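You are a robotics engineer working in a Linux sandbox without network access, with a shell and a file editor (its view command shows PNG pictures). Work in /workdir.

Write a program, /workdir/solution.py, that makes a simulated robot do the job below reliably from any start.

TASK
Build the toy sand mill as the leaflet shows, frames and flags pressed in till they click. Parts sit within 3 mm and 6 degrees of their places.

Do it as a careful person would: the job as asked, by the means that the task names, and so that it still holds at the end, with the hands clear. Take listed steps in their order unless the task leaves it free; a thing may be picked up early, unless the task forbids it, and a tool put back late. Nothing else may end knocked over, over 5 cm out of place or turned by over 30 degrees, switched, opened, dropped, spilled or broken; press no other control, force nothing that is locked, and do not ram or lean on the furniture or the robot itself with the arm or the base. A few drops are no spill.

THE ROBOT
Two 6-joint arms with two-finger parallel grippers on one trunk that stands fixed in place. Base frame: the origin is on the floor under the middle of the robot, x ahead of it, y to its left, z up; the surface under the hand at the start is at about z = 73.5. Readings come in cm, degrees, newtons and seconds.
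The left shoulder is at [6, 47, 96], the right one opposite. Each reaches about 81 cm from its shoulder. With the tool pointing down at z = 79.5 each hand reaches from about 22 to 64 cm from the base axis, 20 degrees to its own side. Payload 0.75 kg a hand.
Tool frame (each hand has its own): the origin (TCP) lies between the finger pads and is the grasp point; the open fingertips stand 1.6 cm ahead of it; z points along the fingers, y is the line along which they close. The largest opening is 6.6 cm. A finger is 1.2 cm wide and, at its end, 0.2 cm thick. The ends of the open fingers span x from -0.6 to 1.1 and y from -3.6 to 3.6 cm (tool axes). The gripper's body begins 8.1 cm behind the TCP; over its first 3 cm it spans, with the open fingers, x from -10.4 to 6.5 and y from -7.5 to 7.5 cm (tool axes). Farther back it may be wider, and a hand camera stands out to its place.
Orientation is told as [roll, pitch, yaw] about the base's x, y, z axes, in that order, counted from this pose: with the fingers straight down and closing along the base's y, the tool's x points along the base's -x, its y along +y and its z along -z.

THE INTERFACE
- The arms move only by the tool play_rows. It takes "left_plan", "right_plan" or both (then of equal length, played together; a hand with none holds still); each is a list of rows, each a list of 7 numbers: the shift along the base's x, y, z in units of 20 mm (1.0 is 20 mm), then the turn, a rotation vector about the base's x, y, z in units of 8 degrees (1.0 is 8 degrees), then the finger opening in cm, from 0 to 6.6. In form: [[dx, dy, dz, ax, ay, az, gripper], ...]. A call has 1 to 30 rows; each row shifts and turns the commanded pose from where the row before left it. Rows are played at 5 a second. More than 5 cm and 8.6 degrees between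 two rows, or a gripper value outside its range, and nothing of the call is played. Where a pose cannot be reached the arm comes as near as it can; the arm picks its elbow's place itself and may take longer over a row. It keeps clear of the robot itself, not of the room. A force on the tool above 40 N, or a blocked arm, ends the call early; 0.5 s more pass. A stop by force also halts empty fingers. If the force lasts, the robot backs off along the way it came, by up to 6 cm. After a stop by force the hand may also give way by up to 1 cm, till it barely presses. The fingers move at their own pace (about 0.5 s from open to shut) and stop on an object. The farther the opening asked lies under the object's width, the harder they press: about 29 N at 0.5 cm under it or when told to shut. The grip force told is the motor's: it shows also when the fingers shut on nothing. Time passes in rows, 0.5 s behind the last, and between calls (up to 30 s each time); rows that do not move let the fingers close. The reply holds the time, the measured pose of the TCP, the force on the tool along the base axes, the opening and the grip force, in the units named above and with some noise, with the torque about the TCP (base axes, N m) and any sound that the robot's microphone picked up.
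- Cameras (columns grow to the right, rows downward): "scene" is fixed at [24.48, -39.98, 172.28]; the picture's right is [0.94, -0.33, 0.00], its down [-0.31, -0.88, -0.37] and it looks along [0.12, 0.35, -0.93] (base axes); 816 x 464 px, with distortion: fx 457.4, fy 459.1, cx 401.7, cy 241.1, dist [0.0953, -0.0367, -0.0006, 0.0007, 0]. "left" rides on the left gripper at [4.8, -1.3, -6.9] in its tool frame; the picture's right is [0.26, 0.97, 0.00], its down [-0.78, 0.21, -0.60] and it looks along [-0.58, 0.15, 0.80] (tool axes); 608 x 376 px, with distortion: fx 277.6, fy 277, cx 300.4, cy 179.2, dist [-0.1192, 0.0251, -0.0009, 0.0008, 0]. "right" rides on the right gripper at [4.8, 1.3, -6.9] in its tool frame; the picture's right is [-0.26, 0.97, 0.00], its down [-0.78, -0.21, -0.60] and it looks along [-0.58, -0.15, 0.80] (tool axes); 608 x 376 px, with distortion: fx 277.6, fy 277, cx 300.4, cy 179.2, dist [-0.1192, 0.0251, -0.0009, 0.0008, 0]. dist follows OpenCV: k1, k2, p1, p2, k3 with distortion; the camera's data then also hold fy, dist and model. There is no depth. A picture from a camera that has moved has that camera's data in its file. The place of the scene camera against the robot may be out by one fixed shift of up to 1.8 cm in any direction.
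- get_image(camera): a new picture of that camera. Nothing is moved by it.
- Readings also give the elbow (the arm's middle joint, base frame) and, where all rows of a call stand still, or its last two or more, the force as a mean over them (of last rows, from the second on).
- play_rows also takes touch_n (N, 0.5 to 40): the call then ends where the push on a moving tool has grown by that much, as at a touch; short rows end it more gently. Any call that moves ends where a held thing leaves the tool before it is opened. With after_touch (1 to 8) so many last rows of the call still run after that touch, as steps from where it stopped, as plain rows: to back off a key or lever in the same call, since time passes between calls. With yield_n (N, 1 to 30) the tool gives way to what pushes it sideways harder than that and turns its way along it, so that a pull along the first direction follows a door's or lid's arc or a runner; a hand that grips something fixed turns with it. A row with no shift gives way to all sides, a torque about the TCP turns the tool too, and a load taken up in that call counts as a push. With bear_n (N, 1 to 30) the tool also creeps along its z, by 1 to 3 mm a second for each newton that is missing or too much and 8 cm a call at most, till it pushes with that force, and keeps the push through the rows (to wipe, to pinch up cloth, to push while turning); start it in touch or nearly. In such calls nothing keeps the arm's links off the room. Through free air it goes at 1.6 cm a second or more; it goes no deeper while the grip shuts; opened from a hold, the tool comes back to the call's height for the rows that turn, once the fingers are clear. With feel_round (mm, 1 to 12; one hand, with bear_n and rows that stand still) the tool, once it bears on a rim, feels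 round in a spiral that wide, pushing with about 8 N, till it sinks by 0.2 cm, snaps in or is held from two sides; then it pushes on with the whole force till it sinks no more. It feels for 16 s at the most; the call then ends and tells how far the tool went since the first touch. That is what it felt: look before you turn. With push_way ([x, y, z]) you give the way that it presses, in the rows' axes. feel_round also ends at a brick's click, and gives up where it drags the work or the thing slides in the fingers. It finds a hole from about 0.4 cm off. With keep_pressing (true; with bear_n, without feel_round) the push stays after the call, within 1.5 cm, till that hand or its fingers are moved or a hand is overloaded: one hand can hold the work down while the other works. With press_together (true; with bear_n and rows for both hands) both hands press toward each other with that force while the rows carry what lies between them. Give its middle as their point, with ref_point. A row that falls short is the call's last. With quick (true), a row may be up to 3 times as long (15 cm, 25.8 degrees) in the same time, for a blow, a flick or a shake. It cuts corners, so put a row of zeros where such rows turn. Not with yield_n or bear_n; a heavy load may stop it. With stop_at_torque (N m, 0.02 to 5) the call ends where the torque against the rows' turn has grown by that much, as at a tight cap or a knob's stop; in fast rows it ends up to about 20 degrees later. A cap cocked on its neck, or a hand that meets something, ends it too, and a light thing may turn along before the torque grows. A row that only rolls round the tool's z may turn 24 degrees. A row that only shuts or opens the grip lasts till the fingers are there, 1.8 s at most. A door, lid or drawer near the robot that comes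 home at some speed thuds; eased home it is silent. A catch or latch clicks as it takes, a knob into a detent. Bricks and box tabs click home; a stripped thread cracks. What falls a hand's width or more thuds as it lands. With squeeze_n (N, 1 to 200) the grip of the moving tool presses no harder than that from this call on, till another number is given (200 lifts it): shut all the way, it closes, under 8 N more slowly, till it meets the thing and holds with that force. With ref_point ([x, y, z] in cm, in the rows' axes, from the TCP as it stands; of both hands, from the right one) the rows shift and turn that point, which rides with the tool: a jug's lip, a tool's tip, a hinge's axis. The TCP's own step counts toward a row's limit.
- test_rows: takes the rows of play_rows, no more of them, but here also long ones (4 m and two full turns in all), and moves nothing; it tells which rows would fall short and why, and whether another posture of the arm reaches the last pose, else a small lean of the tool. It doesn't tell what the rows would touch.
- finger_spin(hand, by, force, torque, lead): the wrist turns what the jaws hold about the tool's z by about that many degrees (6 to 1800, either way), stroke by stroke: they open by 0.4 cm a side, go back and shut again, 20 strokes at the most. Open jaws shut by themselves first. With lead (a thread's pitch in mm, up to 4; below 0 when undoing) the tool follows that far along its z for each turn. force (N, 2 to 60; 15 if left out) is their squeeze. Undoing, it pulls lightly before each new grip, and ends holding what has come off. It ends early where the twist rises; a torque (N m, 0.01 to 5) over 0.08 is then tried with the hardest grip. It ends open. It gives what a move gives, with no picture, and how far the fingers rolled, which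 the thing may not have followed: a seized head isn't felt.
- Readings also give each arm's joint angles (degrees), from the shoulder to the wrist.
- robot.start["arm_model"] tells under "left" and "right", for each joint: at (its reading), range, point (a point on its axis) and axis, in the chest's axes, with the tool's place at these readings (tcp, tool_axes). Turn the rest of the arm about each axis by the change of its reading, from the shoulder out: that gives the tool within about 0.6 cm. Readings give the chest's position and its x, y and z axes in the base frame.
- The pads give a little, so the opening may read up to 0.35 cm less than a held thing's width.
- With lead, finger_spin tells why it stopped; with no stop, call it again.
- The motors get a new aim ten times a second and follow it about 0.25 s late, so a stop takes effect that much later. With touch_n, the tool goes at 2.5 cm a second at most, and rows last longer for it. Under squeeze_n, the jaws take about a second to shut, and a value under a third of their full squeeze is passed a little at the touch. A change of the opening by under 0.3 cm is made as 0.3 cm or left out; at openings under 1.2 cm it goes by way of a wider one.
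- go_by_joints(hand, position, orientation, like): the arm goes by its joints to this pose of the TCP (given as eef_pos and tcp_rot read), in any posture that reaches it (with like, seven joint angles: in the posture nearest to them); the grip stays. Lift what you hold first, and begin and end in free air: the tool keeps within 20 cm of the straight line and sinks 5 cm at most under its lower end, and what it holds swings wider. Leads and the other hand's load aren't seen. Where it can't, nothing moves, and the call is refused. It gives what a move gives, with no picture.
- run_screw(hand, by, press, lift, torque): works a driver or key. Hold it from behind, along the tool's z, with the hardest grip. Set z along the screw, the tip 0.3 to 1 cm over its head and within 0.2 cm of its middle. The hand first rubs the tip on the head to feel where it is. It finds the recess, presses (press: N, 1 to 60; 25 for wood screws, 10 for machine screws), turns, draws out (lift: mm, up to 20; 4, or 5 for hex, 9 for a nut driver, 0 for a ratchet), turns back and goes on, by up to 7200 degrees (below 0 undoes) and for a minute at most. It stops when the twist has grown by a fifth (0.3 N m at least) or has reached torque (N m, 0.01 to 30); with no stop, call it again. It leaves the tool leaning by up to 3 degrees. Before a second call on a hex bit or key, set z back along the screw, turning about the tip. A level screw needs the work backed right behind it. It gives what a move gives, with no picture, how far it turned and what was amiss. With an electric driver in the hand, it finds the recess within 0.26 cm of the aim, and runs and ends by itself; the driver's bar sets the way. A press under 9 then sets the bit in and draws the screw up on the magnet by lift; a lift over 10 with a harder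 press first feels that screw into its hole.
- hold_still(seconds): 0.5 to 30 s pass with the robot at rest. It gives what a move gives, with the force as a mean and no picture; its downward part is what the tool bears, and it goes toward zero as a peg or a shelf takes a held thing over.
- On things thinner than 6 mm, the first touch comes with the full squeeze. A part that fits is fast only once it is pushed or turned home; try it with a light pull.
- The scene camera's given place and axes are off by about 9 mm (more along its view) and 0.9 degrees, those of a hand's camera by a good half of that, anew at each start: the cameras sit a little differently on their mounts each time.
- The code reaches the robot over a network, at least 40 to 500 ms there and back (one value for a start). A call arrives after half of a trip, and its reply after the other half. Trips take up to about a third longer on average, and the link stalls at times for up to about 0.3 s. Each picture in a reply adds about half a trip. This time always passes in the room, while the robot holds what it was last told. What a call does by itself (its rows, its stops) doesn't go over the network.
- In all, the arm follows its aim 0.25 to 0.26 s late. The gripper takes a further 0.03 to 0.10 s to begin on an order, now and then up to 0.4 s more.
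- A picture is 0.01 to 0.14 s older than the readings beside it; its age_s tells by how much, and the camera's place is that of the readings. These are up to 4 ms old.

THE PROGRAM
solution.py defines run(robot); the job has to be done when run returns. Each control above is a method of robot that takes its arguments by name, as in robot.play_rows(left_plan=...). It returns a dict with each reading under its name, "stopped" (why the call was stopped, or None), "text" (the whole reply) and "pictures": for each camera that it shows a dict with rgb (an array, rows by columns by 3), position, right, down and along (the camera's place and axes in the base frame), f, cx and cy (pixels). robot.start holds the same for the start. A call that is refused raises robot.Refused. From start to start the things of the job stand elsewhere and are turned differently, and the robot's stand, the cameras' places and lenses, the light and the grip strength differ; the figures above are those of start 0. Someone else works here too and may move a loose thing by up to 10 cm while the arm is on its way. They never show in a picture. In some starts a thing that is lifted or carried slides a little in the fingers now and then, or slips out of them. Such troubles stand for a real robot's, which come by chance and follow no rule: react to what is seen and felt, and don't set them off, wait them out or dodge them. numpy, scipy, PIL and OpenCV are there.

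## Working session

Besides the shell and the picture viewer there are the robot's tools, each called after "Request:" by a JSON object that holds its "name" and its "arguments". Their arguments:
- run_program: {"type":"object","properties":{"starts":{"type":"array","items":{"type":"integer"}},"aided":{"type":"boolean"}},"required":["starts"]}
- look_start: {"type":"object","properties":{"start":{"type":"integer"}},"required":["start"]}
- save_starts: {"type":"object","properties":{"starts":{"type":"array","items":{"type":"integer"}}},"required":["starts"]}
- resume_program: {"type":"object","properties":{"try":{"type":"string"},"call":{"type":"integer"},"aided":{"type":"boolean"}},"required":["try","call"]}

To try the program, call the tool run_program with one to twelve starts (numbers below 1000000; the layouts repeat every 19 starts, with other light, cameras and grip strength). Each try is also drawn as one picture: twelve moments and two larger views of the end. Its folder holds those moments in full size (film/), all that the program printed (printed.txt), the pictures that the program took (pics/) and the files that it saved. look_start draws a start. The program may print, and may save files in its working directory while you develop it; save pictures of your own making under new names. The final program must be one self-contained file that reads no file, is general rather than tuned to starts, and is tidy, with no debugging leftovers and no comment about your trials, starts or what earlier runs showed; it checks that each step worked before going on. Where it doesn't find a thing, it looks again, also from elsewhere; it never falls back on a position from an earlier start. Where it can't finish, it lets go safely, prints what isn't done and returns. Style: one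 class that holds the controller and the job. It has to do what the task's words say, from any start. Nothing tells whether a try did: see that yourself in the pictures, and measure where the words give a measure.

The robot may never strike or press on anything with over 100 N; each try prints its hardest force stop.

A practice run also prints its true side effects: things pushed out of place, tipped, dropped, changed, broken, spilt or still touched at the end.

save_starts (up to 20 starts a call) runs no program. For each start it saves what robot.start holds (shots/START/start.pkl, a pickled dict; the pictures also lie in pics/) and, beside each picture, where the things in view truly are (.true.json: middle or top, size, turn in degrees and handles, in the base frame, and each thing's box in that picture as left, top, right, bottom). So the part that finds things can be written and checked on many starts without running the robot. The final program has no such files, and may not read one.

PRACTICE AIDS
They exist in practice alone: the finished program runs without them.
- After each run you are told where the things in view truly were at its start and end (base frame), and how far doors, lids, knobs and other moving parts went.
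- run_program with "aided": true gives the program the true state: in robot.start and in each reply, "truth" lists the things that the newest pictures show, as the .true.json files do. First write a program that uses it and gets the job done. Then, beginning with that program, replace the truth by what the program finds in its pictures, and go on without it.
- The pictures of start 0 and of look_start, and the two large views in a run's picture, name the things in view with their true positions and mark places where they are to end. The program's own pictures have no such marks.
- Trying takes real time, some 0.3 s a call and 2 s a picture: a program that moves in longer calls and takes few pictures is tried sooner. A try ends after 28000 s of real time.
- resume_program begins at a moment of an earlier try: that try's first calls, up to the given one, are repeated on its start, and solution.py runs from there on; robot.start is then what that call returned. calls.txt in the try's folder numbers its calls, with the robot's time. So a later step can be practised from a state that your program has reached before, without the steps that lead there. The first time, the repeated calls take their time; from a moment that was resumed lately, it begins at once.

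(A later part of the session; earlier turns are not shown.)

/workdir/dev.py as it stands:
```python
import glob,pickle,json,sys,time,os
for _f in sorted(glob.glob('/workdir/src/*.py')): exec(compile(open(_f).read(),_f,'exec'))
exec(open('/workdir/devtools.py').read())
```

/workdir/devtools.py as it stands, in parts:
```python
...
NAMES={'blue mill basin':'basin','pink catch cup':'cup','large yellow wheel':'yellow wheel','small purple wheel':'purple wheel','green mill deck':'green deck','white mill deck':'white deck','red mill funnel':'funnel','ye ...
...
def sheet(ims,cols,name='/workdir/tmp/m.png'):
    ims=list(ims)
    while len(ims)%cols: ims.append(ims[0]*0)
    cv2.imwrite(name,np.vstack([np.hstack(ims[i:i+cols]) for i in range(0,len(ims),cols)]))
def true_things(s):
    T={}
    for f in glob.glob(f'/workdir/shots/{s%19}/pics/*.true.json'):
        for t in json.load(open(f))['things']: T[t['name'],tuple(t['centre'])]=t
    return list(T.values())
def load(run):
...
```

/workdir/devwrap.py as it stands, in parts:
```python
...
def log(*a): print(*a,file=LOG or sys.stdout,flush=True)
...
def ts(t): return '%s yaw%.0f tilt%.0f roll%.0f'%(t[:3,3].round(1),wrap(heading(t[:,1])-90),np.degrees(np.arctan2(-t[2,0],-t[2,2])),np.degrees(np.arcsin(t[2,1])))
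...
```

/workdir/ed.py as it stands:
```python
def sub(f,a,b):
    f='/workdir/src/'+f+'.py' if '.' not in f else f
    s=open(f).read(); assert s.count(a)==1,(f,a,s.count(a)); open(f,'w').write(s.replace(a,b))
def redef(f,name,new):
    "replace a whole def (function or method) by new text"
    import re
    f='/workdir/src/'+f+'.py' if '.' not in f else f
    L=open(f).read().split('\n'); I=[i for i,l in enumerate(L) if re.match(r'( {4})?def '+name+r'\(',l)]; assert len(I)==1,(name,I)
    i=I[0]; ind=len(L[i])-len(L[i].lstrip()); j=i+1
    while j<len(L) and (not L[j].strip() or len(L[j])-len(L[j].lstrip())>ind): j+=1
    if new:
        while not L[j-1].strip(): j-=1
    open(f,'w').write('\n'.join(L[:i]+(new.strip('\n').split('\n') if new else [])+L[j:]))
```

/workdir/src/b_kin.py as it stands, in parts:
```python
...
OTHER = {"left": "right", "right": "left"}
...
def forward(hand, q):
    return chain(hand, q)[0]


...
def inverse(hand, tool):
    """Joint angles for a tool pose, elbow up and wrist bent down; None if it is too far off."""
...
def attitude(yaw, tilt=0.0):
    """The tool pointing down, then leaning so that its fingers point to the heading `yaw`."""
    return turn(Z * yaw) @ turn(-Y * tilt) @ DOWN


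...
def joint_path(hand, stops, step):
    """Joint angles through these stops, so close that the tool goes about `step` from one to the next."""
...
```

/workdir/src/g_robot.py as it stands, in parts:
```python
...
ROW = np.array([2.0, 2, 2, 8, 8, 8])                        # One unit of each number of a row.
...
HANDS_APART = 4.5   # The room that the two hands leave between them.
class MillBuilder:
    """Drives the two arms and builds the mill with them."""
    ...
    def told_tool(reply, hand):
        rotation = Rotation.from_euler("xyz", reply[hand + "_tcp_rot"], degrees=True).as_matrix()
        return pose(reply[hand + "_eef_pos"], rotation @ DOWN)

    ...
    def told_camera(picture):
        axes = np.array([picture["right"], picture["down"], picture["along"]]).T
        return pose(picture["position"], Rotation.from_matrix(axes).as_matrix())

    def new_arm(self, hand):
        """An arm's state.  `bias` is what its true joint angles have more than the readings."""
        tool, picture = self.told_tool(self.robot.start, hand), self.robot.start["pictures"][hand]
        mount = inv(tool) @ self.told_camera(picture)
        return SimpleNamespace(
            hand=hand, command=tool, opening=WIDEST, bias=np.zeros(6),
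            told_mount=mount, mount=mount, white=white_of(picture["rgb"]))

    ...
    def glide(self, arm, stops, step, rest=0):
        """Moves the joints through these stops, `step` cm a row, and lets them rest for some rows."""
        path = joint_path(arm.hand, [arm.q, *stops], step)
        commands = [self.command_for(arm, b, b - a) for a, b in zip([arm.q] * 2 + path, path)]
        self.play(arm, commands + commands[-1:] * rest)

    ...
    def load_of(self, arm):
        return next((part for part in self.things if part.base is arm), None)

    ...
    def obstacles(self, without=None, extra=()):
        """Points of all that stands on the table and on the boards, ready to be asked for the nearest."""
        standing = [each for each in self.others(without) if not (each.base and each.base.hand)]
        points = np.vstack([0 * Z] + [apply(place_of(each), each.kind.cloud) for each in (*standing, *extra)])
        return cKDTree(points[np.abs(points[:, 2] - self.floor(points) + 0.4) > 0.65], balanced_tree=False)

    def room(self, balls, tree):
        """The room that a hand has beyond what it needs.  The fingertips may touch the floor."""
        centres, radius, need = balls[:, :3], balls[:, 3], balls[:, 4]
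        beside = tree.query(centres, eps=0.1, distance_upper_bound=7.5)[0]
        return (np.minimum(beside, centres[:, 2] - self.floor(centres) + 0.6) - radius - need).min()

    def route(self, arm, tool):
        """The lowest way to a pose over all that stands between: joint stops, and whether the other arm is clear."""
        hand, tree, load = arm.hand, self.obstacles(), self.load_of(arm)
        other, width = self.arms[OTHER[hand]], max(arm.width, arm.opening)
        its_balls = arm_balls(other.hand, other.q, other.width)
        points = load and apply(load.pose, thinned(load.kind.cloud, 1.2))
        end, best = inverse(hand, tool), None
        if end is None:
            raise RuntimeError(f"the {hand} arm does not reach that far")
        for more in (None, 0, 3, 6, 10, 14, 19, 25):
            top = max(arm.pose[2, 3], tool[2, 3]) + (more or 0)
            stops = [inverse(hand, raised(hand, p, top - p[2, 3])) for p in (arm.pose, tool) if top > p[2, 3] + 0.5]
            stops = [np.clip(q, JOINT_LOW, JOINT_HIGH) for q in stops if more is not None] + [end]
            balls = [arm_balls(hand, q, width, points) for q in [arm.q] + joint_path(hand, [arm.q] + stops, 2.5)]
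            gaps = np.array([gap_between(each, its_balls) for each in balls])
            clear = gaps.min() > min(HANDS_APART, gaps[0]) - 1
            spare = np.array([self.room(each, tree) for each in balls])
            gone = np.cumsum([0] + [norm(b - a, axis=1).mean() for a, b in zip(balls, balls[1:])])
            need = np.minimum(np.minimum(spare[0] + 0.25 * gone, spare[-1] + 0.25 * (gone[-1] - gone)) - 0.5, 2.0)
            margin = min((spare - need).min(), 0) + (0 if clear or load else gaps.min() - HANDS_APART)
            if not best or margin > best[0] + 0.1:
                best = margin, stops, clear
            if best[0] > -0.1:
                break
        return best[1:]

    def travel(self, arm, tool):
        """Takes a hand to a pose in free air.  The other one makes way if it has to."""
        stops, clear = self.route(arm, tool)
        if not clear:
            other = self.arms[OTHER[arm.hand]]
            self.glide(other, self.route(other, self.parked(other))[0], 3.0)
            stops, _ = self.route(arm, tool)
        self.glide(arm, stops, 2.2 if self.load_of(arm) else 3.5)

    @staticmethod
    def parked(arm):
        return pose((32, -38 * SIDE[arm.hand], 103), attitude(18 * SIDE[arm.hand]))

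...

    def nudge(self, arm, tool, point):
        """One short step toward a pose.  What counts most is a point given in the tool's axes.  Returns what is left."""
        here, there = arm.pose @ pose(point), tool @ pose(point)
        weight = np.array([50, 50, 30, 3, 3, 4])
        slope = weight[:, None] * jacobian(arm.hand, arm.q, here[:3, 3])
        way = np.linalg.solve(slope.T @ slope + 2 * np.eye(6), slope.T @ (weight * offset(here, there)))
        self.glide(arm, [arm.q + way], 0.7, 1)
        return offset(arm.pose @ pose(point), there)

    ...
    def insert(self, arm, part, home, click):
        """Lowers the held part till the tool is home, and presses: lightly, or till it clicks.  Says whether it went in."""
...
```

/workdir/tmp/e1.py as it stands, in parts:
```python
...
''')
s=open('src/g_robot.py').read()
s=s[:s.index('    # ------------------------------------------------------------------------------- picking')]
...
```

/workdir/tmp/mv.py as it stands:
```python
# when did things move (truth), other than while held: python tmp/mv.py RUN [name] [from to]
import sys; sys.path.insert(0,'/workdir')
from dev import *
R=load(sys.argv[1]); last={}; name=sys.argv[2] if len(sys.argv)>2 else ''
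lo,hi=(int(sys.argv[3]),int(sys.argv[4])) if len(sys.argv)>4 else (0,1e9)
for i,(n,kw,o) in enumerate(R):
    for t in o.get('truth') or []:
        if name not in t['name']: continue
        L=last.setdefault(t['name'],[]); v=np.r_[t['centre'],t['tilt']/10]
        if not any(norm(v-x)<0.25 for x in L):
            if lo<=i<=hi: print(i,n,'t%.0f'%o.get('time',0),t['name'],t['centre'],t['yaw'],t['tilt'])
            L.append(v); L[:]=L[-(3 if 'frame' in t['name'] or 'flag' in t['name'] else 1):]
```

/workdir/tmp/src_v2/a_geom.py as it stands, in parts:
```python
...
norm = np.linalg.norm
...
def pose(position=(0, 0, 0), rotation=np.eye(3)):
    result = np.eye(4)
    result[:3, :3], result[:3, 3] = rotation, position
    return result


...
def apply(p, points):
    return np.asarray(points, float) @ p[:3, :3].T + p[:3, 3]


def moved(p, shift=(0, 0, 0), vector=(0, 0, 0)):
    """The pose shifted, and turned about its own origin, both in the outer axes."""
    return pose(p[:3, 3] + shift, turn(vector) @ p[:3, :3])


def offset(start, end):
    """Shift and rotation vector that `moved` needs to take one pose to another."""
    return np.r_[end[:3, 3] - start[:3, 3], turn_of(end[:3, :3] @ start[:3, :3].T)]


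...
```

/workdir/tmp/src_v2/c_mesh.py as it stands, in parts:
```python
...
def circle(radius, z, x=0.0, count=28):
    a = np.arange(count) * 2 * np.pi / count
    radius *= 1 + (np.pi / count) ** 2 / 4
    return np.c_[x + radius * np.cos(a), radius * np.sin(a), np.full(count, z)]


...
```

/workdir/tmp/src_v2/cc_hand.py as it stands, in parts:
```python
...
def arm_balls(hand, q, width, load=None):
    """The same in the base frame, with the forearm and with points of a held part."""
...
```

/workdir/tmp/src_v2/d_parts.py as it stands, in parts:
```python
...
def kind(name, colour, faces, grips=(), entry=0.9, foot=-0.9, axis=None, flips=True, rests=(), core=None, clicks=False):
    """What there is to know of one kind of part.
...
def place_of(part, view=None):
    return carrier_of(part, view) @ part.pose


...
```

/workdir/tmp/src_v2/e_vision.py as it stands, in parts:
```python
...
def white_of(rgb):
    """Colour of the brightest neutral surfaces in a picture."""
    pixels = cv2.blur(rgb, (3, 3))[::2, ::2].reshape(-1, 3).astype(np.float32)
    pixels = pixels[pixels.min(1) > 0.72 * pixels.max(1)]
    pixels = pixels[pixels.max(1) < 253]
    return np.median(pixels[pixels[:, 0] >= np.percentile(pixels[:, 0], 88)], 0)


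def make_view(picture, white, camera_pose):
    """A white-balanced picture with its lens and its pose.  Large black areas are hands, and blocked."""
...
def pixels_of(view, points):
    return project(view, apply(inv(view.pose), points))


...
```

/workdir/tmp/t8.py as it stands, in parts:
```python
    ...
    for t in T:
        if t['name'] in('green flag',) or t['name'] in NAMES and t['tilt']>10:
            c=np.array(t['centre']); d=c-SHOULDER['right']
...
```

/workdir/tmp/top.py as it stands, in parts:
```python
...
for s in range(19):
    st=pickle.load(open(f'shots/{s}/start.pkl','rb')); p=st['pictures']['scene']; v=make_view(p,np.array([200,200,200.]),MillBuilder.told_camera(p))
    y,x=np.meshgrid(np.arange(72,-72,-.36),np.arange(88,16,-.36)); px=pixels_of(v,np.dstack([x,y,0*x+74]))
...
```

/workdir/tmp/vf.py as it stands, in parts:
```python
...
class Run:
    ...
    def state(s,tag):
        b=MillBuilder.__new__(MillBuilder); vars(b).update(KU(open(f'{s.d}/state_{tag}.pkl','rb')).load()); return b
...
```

```bash
cd /workdir && python tmp/mv.py 014_start0 '' 20 130; sed -n 86,93p runs/014_start0/log.txt | cut -c1-170; cat tmp/vf.py; S=400 C=4 python tmp/vf.py 014_start0 25 25r
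```

```text
38 play_rows t82 blue mill basin [46.4, -7.5, 76.1] -16.0 1
40 play_rows t88 blue mill basin [35.1, -6.0, 77.1] 134.0 1
41 play_rows t89 blue mill basin [35.1, -5.5, 76.0] 135.0 1
42 play_rows t90 blue mill basin [35.2, -4.8, 75.4] 135.0 0
43 play_rows t91 blue mill basin [35.3, -4.3, 75.3] 135.0 0
47 play_rows t96 blue mill basin [35.2, -4.0, 75.1] 135.0 0
48 play_rows t97 blue mill basin [35.2, -3.9, 74.8] 135.0 1
49 play_rows t98 blue mill basin [35.2, -4.0, 74.4] 135.0 1
66 play_rows t122 pink catch cup [42.3, 13.0, 77.1] -171.0 1
69 play_rows t130 pink catch cup [33.5, -2.8, 77.2] 132.0 1
73 play_rows t136 pink catch cup [34.2, -3.5, 76.1] 131.0 3
74 play_rows t137 pink catch cup [34.1, -3.4, 75.6] 131.0 4
75 play_rows t138 pink catch cup [34.1, -3.5, 76.0] 131.0 4
78 play_rows t139 pink catch cup [34.3, -3.7, 75.9] 131.0 4
79 play_rows t140 pink catch cup [34.8, -3.8, 75.5] 132.0 5
81 play_rows t142 pink catch cup [35.1, -3.9, 75.5] 132.0 5
83 play_rows t145 pink catch cup [35.1, -3.9, 75.1] 132.0 4
86 play_rows t149 pink catch cup [35.1, -3.9, 74.9] 131.0 2
91 play_rows t158 tall red frame [53.1, 17.2, 79.5] -90.0 21
     at [ 0.09 -0.07  0.15]
     at [ 0.11 -0.11  0.1 ]
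   push [85 t147 cpu68] [-0.  -0.  -2.5] [ 0.01 -0.03  0.1  -0.18 -0.06  0.12] [3.7, -8.0, 6.4] w 4.02
     at [ 0.12 -0.12  0.06]
   push [86 t149 cpu68] [0. 0. 0.] [ 0.   -0.01 -0.04 -0.09 -0.03  0.11] [5.0, -10.0, 0.0] w 4.02
  insert [86 t149 cpu68] True False
  fit#10 cup  s0.72 n97 [ 0.22 -0.06 -0.04 -0.89 -0.59  0.41] | base s0.99 [-0.01  0.03 -0.    0.01  0.03 -0.04] | views [0.93 0.9 ]
 placed [90 t153 cpu68] cup [0.09 0.42] [ 0.05 -0.06  0.42] [  0.6   0.1 165.5] TRUE [ 0.07 -0.07  1.3 ] y-4 t0 basin [35.1, -4.0, 74.3] 135.0
import sys; sys.path.insert(0,'/workdir')
from dev import *
exec(open('/workdir/devwrap.py').read())
class Run:
    def __init__(s,run):
        s.d=glob.glob(f'/workdir/runs/{run}')[0]; s.R=load(s.d); s.G=[r for r in s.R if r[0]=='get_image']; s.off=[]; s.f=open(s.d+'/fits.pkl','rb')
        try:
            while True: o=s.f.tell(); KU(s.f).load(); s.off.append(o)
        except Exception: pass
    def view(s,l):
        v=make_view(pic(s.G[l.pic]),l.arm.white,l.first)
        for h,w in l.widths.items(): block_fingers(v,l.first@inv(l.arm.mount) if h==l.arm.hand else l.tools[h],w)
        vars(v).update(vars(l)); return v
    def fit(s,k):
        s.f.seek(s.off[k]); n,L,parts,a=KU(s.f).load(); return [s.view(l) for l in L],parts,a
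    def state(s,tag):
        b=MillBuilder.__new__(MillBuilder); vars(b).update(KU(open(f'{s.d}/state_{tag}.pkl','rb')).load()); return b
if __name__=='__main__':
    ims=[]; size=int(os.environ.get('S',400)); cols=int(os.environ.get('C',4))
    for a in sys.argv[1:]:
        if '_' in a: r=Run(a); continue
        V,P,A=r.fit(int(a.strip('br')))
        if 'b' not in a: fit(V,P,*A); print(a,P[-1].kind.name,'%.2f'%P[-1].score,ps(place_of(P[-1],V[-1])))
        for v in V: ims.append(draw(v,P,size,None if os.environ.get('ALL') else [P[-1]],a+v.arm.hand[0],int(os.environ.get('PAD',15)),raw='r' in a))
    sheet(ims,min(cols,len(ims)))
25 red frame 0.56 [53.03 15.86 75.87] [-14.9  16.5  89.4]
25r red frame 0.56 [53.03 15.86 75.87] [-14.9  16.5  89.4]Traceback (most recent call last):
  File "/workdir/tmp/mv.py", line 9, in <module>
    L=last.setdefault(t['name'],[]); v=np.r_[t['centre'],t['tilt']/10]
                                                         ~^^^^^^^^
KeyError: 'tilt'
```

View /workdir/tmp/m.png

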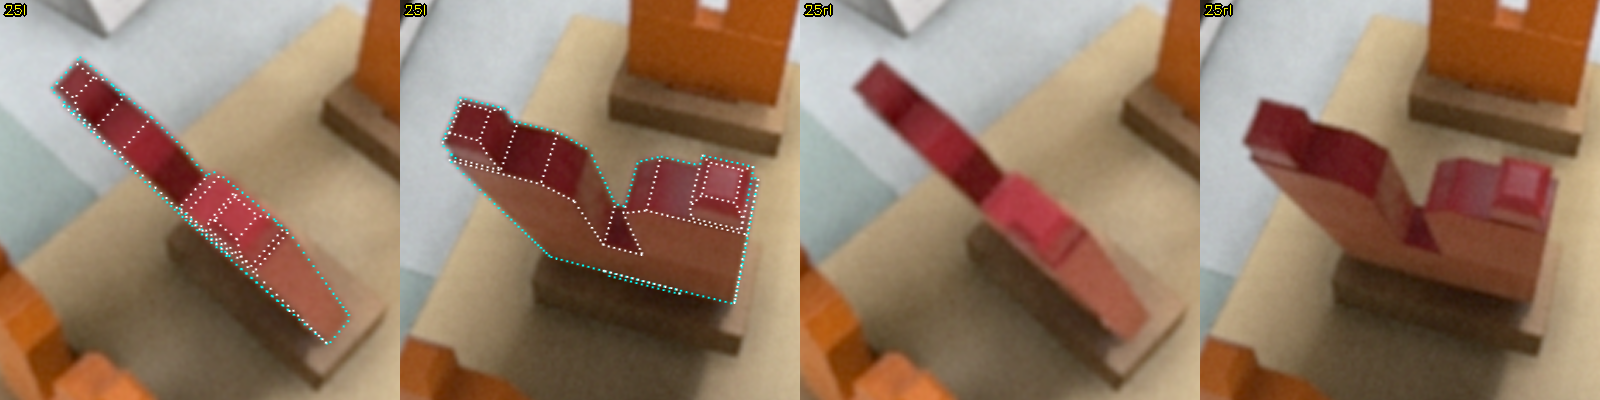

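```bash
cd /workdir && sed -i "s/t\['tilt'\]/t.get('tilt',0)/g; s/t\['yaw'\]/t.get('yaw')/" tmp/mv.py && cat > tmp/path.py <<'E'
# clearance along the commanded rows of a call: python tmp/path.py RUN call statetag
import sys; sys.path.insert(0,'/workdir'); sys.path.insert(0,'/workdir/tmp')
from vf import *
r=Run(sys.argv[1]); n=int(sys.argv[2]); b=r.state(sys.argv[3]); _,kw,o=r.R[n]; h='left' if 'left_plan' in kw else 'right'; a=b.arms[h]
prev=next(x[2] for x in r.R[n-1::-1] if 'left_eef_pos' in x[2]); c=b.told_tool(prev,h)
for row in [[0]*7]+kw[h+'_plan']:
    s=np.array(row[:6])*ROW; c=moved(c,s[:3],s[3:]); q=inverse(h,c)+a.bias; B=arm_balls(h,q,6.6)
    D=sorted(((cdist(B[:,:3],apply(place_of(t),t.kind.cloud))-B[:,3:4]).min().round(1),t.kind.name) for t in b.things); print(ts(forward(h,q)),*D[0],*D[1])
E
python tmp/path.py 014_start0 91 step1; python - <<'E'
import sys; sys.path.insert(0,'/workdir')
from dev import *
R=load('014_start0')
for i,(n,kw,o) in enumerate(R[:95]):
    T=[t for t in o.get('truth') or [] if t['name']=='tall red frame' and t['centre'][1]<22]
    if i>84: print(i,n,o.get('time'),[(t['centre'],t['tilt']) for t in T])
E
```

```text
[35.1 -4.1 80.8] yaw-72 tilt13 roll2 3.4 cup 3.9 basin
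[37.6 -1.  81. ] yaw-71 tilt11 roll3 3.3 cup 4.0 basin
[39.8  1.6 81.7] yaw-70 tilt10 roll3 4.7 cup 5.0 basin
[41.9  4.3 82.4] yaw-69 tilt9 roll3 5.9 basin 5.9 orange frame
[43.7  7.2 83.1] yaw-68 tilt8 roll3 3.7 orange frame 5.9 red frame
[45.3 10.1 83.8] yaw-67 tilt6 roll3 2.4 orange frame 3.1 red frame
[46.7 13.  84.5] yaw-66 tilt5 roll3 0.8 red frame 4.1 orange frame
[47.9 16.1 85.2] yaw-64 tilt4 roll3 1.1 red frame 3.5 orange frame
[48.8 19.1 85.9] yaw-63 tilt3 roll3 2.3 orange frame 4.3 red frame
[49.5 22.2 86.5] yaw-62 tilt2 roll2 2.8 red frame 3.7 orange frame
[50.  25.2 87.2] yaw-61 tilt0 roll2 1.8 red frame 5.4 orange frame
[50.3 28.3 87.8] yaw-60 tilt-1 roll1 3.3 red frame 7.1 orange frame
[50.3 31.2 88.4] yaw-59 tilt-2 roll1 4.7 red frame 9.6 orange frame
85 play_rows 147.4 [([53.0, 15.6, 79.6], 0)]
86 play_rows 148.7 [([53.0, 15.6, 79.6], 0)]
87 play_rows 149.9 [([53.0, 15.6, 79.6], 0)]
88 play_rows 153.1 [([53.0, 15.6, 79.6], 0)]
89 get_image None [([53.0, 15.6, 79.6], 0)]
90 get_image None [([53.0, 15.6, 79.6], 0)]
91 play_rows 157.9 [([53.1, 17.2, 79.5], 21)]
92 get_image None [([53.1, 17.2, 79.5], 21)]
93 play_rows 160.6 [([53.1, 17.2, 79.5], 21)]
94 get_image None [([53.1, 17.2, 79.5], 21)]
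```

```bash
cd /workdir && cat > tmp/t9.py <<'E'
import sys; sys.path.insert(0,'/workdir'); sys.path.insert(0,'/workdir/tmp')
from vf import *
r=Run('014_start0'); b=r.state('step1'); a=b.arms['left']; tool=pose((50.4,30.4,89.3),attitude(-59,0)); tree=b.obstacles()
st,cl=b.route(a,tool); print(len(st),cl,a.q,a.bias)
for q in joint_path('left',[a.q]+st,2.5):
    B=arm_balls('left',q,6.6); D=sorted(((cdist(B[:,:3],apply(place_of(t),t.kind.cloud))-B[:,3:4]).min().round(1),t.kind.name) for t in b.things); print(ts(forward('left',q)),'%.1f'%b.room(B,tree),*D[0])
print(np.array(r.R[91][1]['left_plan'])[:,:3].T*2)
E
python tmp/t9.py
```

```text
1 True [ 60.08  47.9   64.54   0.67  53.83 -12.56] [-1.37 -0.31 -0.18  3.22  1.04 -2.08]
[37.  -2.2 81.4] yaw-71 tilt13 roll3 3.5 3.7 cup
[38.7 -0.3 82. ] yaw-70 tilt12 roll3 4.1 4.4 cup
[40.3  1.7 82.5] yaw-70 tilt11 roll3 5.4 5.6 cup
[41.9  3.8 83.1] yaw-69 tilt10 roll3 6.0 6.4 basin
[43.3  5.8 83.6] yaw-68 tilt9 roll3 4.3 4.6 orange frame
[44.5  8.  84.2] yaw-67 tilt8 roll3 2.9 3.1 orange frame
[45.7 10.2 84.7] yaw-66 tilt7 roll3 2.3 2.5 orange frame
[46.7 12.4 85.2] yaw-66 tilt6 roll3 1.0 1.3 red frame
[47.6 14.6 85.8] yaw-65 tilt5 roll2 -0.1 0.1 red frame
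[48.4 16.9 86.3] yaw-64 tilt5 roll2 1.9 2.1 red frame
[49.  19.1 86.8] yaw-63 tilt4 roll2 3.0 3.2 orange frame
[49.5 21.4 87.3] yaw-62 tilt3 roll2 3.6 3.8 red frame
[49.9 23.7 87.8] yaw-61 tilt2 roll1 2.4 2.6 red frame
[50.2 25.9 88.3] yaw-61 tilt1 roll1 2.6 2.8 red frame
[50.4 28.2 88.8] yaw-60 tilt1 roll0 3.6 3.8 red frame
[50.4 30.4 89.3] yaw-59 tilt-0 roll-0 4.8 5.0 red frame
[[2.53 2.31 2.1  1.88 1.66 1.44 1.21 0.98 0.75 0.53 0.3  0.09]
 [3.03 2.62 2.74 2.84 2.92 2.99 3.04 3.07 3.09 3.09 3.07 3.03]
 [0.18 0.72 0.72 0.71 0.7  0.69 0.68 0.67 0.66 0.65 0.64 0.63]]
```

```bash
cd /workdir && python - <<'E'
from ed import *
G='src/g_robot.py'
sub(G,"joint stops, and whether the other arm is clear.","joint stops, and whether it is clear.")
sub(G,'''            clear = gaps.min() > min(HANDS_APART, gaps[0]) - 1
''','')
sub(G,'''            margin = min((spare - need).min(), 0) + (0 if clear or load else gaps.min() - HANDS_APART)
            if not best or margin > best[0] + 0.1:
                best = margin, stops, clear
            if best[0] > -0.1:
                break
        return best[1:]
''','''            margin = min((spare - need).min(), (gaps.min() + 1 - min(HANDS_APART, gaps[0])) / 2)
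            if margin > -0.1:
                return stops, True
            if not best or margin > best[0] + 0.1:
                best = margin, stops
        return best[1], False
''')
redef(G,'travel','''    def travel(self, arm, tool):
        """Takes a hand to a pose in free air.  The other one makes way if it has to."""
        stops, clear = self.route(arm, tool)
        other = self.arms[OTHER[arm.hand]]
        if not clear and norm(offset(other.pose, self.parked(other))[:3]) > 3:
            self.glide(other, self.route(other, self.parked(other))[0], 3.0)
            stops, _ = self.route(arm, tool)
        self.glide(arm, stops, 2.2 if self.load_of(arm) else 3.5)
''')
sub('devwrap.py',"    def nudge(","""    def route(s,arm,tool):
        o=super().route(arm,tool)
        if not o[1]: log('   route not clear',arm.hand[0],ts(tool))
        return o
    def nudge(""")
E
grep -h "fit#" runs/014*/log.txt | grep -v "base\|held" | grep "views \[[0-9. ]* [0-9.]* *\]" | sed 's/ *fit#[0-9]* //; s/  s[0-9].*views//' | awk '{n=$1" "($2~/^\[/?"":$2); gsub(/[\[\]]/,""); a[n]=a[n]" "$NF} END{for(k in a) print k,a[k]}'; grep -n "STEP 9" -A200 runs/014_start16/log.txt | grep -v "  at \|creep\|push" | grep -n "STEP 10" -A42 | cut -c1-190
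```

```text
sieve   0.99 1. 0.99 0.99 0.99
orange frame  0.85 0.93 0.75 0.98 0.78 0.74 0.95 0.93 0.76 0.91
white deck  0.98 0.95 0.98 0.02 0.98 0.97
flag   0.98 1. 0.99 0.87 0. 0. 0. 0. 0.69 0.97 0.78 0.98 0.71 0.99 0.96 0.98 0.98 0.96 0.73 0.69
purple wheel  0.85 0.85 0.81 0.84 0.84
green deck  0.9 0.87 0.85 0.87 0.83
yellow wheel  0.67 0.81 0.67 0.79 0.64
basin   1. 1. 1. 1. 1. 1.
red frame  0.87 0.47 0.46 0.44 0.41 0.89 0.69 0.81 0.79 0.84 0.61 0.79 0.7 0.72 0.81 0.57
cup   0.99 1. 0.99 1. 1. 1. 0.91 0.92 0.68 0.98
funnel   0.82 0.92 0.87 0.81 0.96 0.97 0.95
92:554-STEP 10 flag [535 t750 cpu108]
93-555- plan [535 t750 cpu119] flag [ 62.86 -38.57  73.71] right [ 63.7 -37.7  75. ] yaw87 tilt52 roll-9 w 0.6 via [10.   4.2  2.1] [0. 0. 0.]
94-556-  travel [536 t769 cpu119] r [ 58.2 -42.7  87.2] yaw57 tilt-0 roll0 q [  5.  40.  66.  -2.  76. -51.] err 0.7 2.5
95-557-  fit#88 flag  s0.88 n92 [-0.04  0.06 -0.06  1.31  7.24  0.51] | views [0.88]
96-558-  fit#89 flag  s0.73 n75 [-0.08 -0.02  0.05 -0.22  7.72  0.33] | views [0.73]
97-559-  travel [538 t772 cpu119] r [ 64.3 -37.7  79.4] yaw87 tilt53 roll0 q [  -7.   66.   44.   54.   80. -106.] err 1.1 2.5
98-560-  fit#90 flag  s0.91 n121 [-0.11  0.04  0.13 -0.65  2.98 -0.01] | views [0.92 0.87]
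99-561-    nudge [ 0.12  0.5   0.4   0.36 -0.34 -0.42]
100-562-    nudge [ 0.04  0.3   0.33  0.15 -0.46 -0.07]
101-563-    nudge [-0.05  0.15  0.37  0.24 -0.46  0.33]
102-564-    nudge [ 0.25 -0.08  0.3   0.04 -0.82 -0.35]
103-565-    nudge [-0.22 -0.03 -0.54 -0.32  0.02  0.25]
104-566-    nudge [-0.33  0.01 -1.19 -0.02  0.14  0.51]
105-567-MISHAP [545 t779 cpu120] the flag is in the way of the fingers
106-568-  travel [546 t783 cpu120] r [ 51.3 -37.1  97.8] yaw9 tilt-0 roll0 q [13. 23. 76.  0. 82.  2.] err 0.9 1.9
107-569-  travel [548 t786 cpu120] r [ 57.5 -48.5  97.8] yaw79 tilt-0 roll0 q [ -2.  35.  55.   0.  91. -81.] err 0.3 0.8
108-570-  search flag ('m0.59 d0.07', array([ 62.49, -38.5 ,  73.96]), 93)
109-571- plan [549 t786 cpu131] flag [ 62.49 -38.5   73.96] right [ 63.4 -37.7  75.2] yaw86 tilt53 roll-8 w 0.6 via [10.   4.2  2.1] [0. 0. 0.]
110-572-  travel [550 t799 cpu131] r [ 57.8 -42.6  87.5] yaw56 tilt-0 roll0 q [  5.  38.  69.   0.  73. -52.] err 0.2 0.6
111-573-  fit#91 flag  s0.81 n83 [ 0.24  0.14 -0.35 -0.34 -0.    0.32] | views [0.81]
112-574-  fit#92 flag  s0.90 n93 [ 0.19  0.12 -0.3   0.13  6.    0.82] | views [0.9]
113-575-  travel [552 t802 cpu131] r [ 64.2 -37.7  79.4] yaw87 tilt53 roll0 q [  -7.   66.   46.   53.   80. -109.] err 0.5 1.4
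114-576-  fit#93 flag  s0.89 n92 [ 0.   -0.02 -0.   -0.27  1.45 -0.11] | views [0.89 0.  ]
115-577-MISHAP [553 t802 cpu132] the flag is no longer where it was
116-578-  travel [554 t807 cpu132] r [ 51.4 -37.1  97.8] yaw9 tilt-0 roll0 q [12. 23. 74.  1. 83.  3.] err 0.5 0.6
117-579-  travel [556 t810 cpu132] r [ 57.6 -48.6  97.8] yaw79 tilt-0 roll0 q [ -2.  35.  54.  -0.  92. -81.] err 0.4 1.1
118-580-  search flag ('m0.58 d0.12', array([ 62.5 , -38.5 ,  73.96]), 92)
119-581- plan [557 t810 cpu143] flag [ 62.5  -38.5   73.96] right [ 63.4 -37.7  75.2] yaw86 tilt52 roll-8 w 0.6 via [10.   4.2  2.1] [0. 0. 0.]
120-582-  travel [558 t823 cpu143] r [ 57.8 -42.6  87.5] yaw56 tilt-0 roll0 q [  5.  38.  69.   0.  73. -52.] err 0.3 0.6
121-583-  fit#94 flag  s0.62 n65 [ 0.08  0.05 -0.16 -1.36  2.38  0.77] | views [0.62]
122-584-  fit#95 flag  s0.66 n70 [ 0.08  0.08 -0.19 -0.45  3.94  1.23] | views [0.66]
123-585-  travel [560 t826 cpu144] r [ 64.1 -37.7  79.5] yaw87 tilt53 roll0 q [  -7.   66.   45.   53.   80. -109.] err 0.6 1.5
124-586-  fit#96 flag  s0.80 n87 [ 0.06  0.04 -0.09  0.82 -1.73  0.18] | views [0.83 0.  ]
125-587-MISHAP [561 t826 cpu144] the flag is no longer where it was
126-588-  travel [562 t830 cpu144] r [ 51.4 -37.1  97.8] yaw9 tilt-0 roll0 q [12. 22. 75.  1. 83.  3.] err 0.4 1.2
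127-589-  travel [564 t833 cpu144] r [ 57.6 -48.6  97.8] yaw79 tilt-0 roll0 q [ -2.  35.  54.  -0.  92. -81.] err 0.4 1.2
128-590-  search flag ('m0.56 d0.11', array([ 62.56, -38.53,  73.84]), 93)
129-591- plan [565 t833 cpu155] flag [ 62.56 -38.53  73.84] right [ 63.4 -37.7  75.1] yaw86 tilt53 roll-9 w 0.6 via [10.   4.2  2.1] [0. 0. 0.]
130-592-  travel [566 t846 cpu156] r [ 57.9 -42.6  87.4] yaw56 tilt-0 roll0 q [  5.  38.  69.   0.  72. -52.] err 0.4 0.6
131-593-  fit#97 flag  s0.92 n97 [-0.    0.01 -0.25  0.01  8.29  0.67] | views [0.92]
132-594-  fit#98 flag  s0.76 n81 [ 0.03  0.03 -0.28 -0.05  5.17  0.83] | views [0.76]
133-595-  travel [568 t850 cpu156] r [ 64.2 -37.7  79.5] yaw87 tilt52 roll0 q [  -7.   66.   45.   53.   80. -109.] err 0.5 1.0
134-596-  fit#99 flag  s0.87 n95 [-0.04 -0.04  0.1   0.05  2.73 -0.01] | views [0.91 0.  ]
```

```bash
cd /workdir && grep "white deck" runs/014_start5/log.txt | grep -n "0.02\]" | cut -c1-100; K=$(grep "white deck" runs/014_start5/log.txt | grep " 0.02\]$" | sed 's/ *fit#\([0-9]*\).*/\1/'); PAD=60 S=330 C=6 python tmp/vf.py 014_start16 90 93 014_start5 $K; python tmp/mv.py 014_start16 flag 535 560;  grep -B6 -A3 "MISHAP.*white" runs/014_start5/log.txt | cut -c1-170; python tmp/mv.py 014_start5 'white' 0 520 | head -4
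```

```text
6:  fit#80 white deck  s0.36 n175 [ 0.05 -0.01 -0.02 -0.02 -0.3  -0.01] | views [0.67 0.02]
17:  fit#88 white deck held s0.80 n273 [ 0.    0.    0.   -0.11  0.01  0.02] | base s0.89 [-0.   -0.
90 flag 0.91 [ 63.73 -35.06  74.05] [  -1.4 -127.8  122.7]
93 flag 0.89 [ 63.85 -35.12  73.98] [  -3.5 -129.1  122.9]
80 white deck 0.36 [35.77 18.65 73.93] [-9.8 -6.1 85.5]
 plan [505 t614 cpu94] white deck [35.71 18.76 74.97] left [35.7 18.8 76.3] yaw-94 tilt15 roll-0 w 5.2 direct
  travel [506 t617 cpu94] l [32.5 22.8 86.7] yaw-64 tilt-0 roll0 q [ 42.  10. 114.   1.  55. -23.] err 0.8 0.8
  fit#78 white deck  s0.67 n172 [ 0.21 -0.09 -0.32 -3.03 -9.92 -0.18] | views [0.67]
  fit#79 white deck  s0.67 n171 [ 0.2  -0.09 -0.32 -3.08 -9.67 -0.2 ] | views [0.67]
  travel [508 t620 cpu95] l [35.5 18.8 80.4] yaw-94 tilt17 roll0 q [ 37.  22. 115.  24.  36. -75.] err 0.3 0.6
  fit#80 white deck  s0.36 n175 [ 0.05 -0.01 -0.02 -0.02 -0.3  -0.01] | views [0.67 0.02]
MISHAP [509 t620 cpu95] the white deck is no longer where it was
  travel [510 t622 cpu96] l [25.9 24.3 97.7] yaw-44 tilt-0 roll0 q [ 49.  -8. 115.   0.  74.   4.] err 0.5 0.7
  travel [512 t625 cpu96] l [27.1 11.5 97.7] yaw26 tilt-0 roll0 q [59. 13. 90. -0. 78. 85.] err 0.2 0.6
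  search white deck ('m0.70 d0.40', array([28.51, 18.49, 74.9 ]), 7)
0 start t0 white mill deck [35.3, 18.5, 75.0] -94.0 0
392 play_rows t486 white mill deck [34.9, 18.7, 75.0] -94.0 0
508 play_rows t620 white mill deck [31.4, 18.6, 75.0] -93.0 0
509 get_image t0 white mill deck [30.0, 18.6, 75.0] -93.0 0
```

View /workdir/tmp/m.png

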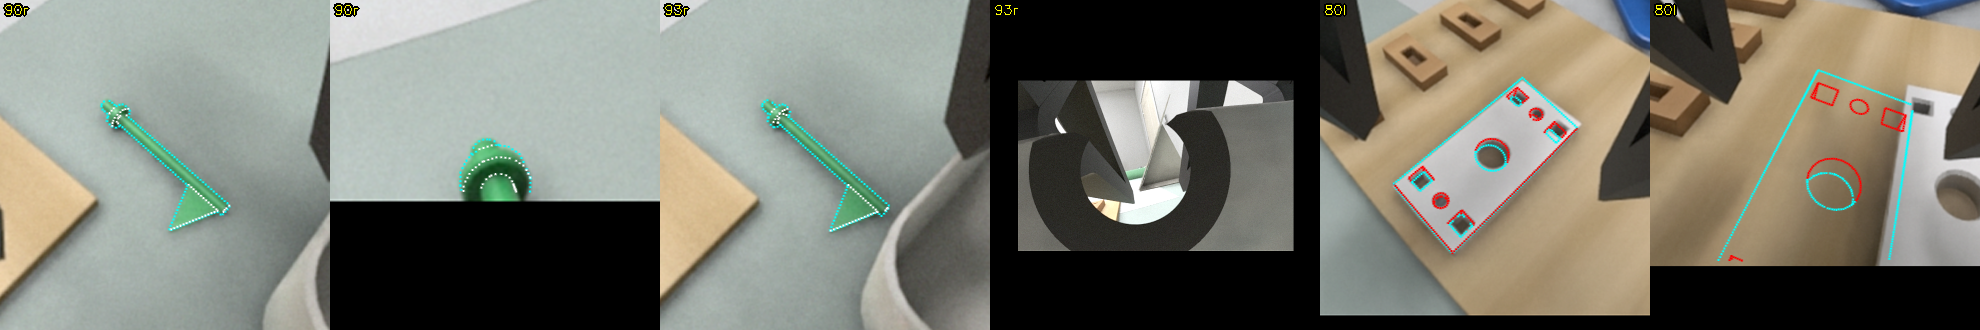

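```bash
cd /workdir && python - <<'E'
import sys; sys.path.insert(0,'/workdir')
from dev import *
ims=[]
for s in range(19):
    T=true_things(s); L=[t for t in T if t['name'] not in NAMES]; F=[t for t in T if t['name']=='green flag' and t.get('tilt',0)>45]
    print(s,[(t['name'][-7:],t.get('centre'),t.get('yaw')) for t in L],[(t['centre'][:2],t['yaw']) for t in F])
    if s==0: print(L)
for s in (8,15,16,4,3,11):
    st=pickle.load(open(f'shots/{s}/start.pkl','rb')); p=st['pictures']['scene']; v=make_view(p,white_of(p['rgb']),MillBuilder.told_camera(p))
    g=np.stack(np.meshgrid(np.arange(100,15,-.25),np.arange(80,-80,-.25),indexing='ij'),-1); px=pixels_of(v,np.dstack([g,np.full(g.shape[:2],73.5)]))
    im=cv2.remap(p['rgb'][...,::-1].copy(),px.astype(np.float32),None,cv2.INTER_LINEAR)
    for x in range(20,100,10):
        for y in range(-70,80,10): cv2.circle(im,((80-y)*4,(100-x)*4),2 if (x,y)==(50,0) else 1,(0,0,255),-1)
    cv2.putText(im,str(s),(5,20),0,.7,(0,0,255),2); ims.append(im)
sheet(ims,2)
E
```

```text
0 [] [([58.4, -36.1], 7.0), ([42.8, -44.4], 34.0)]
[]
1 [] [([64.2, -31.4], -176.0), ([48.1, -50.0], -139.0)]
2 [] [([55.8, -22.4], 36.0), ([49.8, -35.4], -172.0)]
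3 [] [([54.8, -13.4], -178.0), ([53.2, -29.9], 108.0)]
4 [] [([62.8, -35.3], 174.0)]
5 [] [([52.6, -46.0], 7.0), ([49.9, -51.1], 3.0)]
6 [] [([61.6, -30.8], -88.0), ([42.9, -32.2], -108.0)]
7 [] [([55.7, -38.8], 5.0), ([42.7, -43.2], 3.0)]
8 [] [([61.9, -18.8], 75.0), ([41.0, -41.7], -101.0)]
9 [] [([57.8, -32.3], 167.0), ([37.6, -48.4], -112.0)]
10 [] [([54.4, -28.8], 117.0), ([34.7, -26.9], 37.0)]
11 [] [([57.6, -25.7], -6.0), ([46.6, -30.6], 5.0)]
12 [] [([55.4, -39.2], 175.0), ([44.0, -38.3], -11.0)]
13 [] [([58.7, -14.4], 114.0), ([42.6, -28.0], -41.0)]
14 [] [([64.7, -22.0], -88.0), ([41.5, -33.3], -86.0)]
15 [] [([62.9, -25.0], 33.0), ([45.3, -35.2], -112.0)]
16 [] [([62.1, -38.9], 176.0), ([46.4, -31.5], -117.0)]
17 [] [([61.8, -22.4], -145.0), ([55.2, -35.2], -55.0)]
18 [] [([56.5, -36.6], -166.0), ([45.8, -32.4], 172.0)]
```

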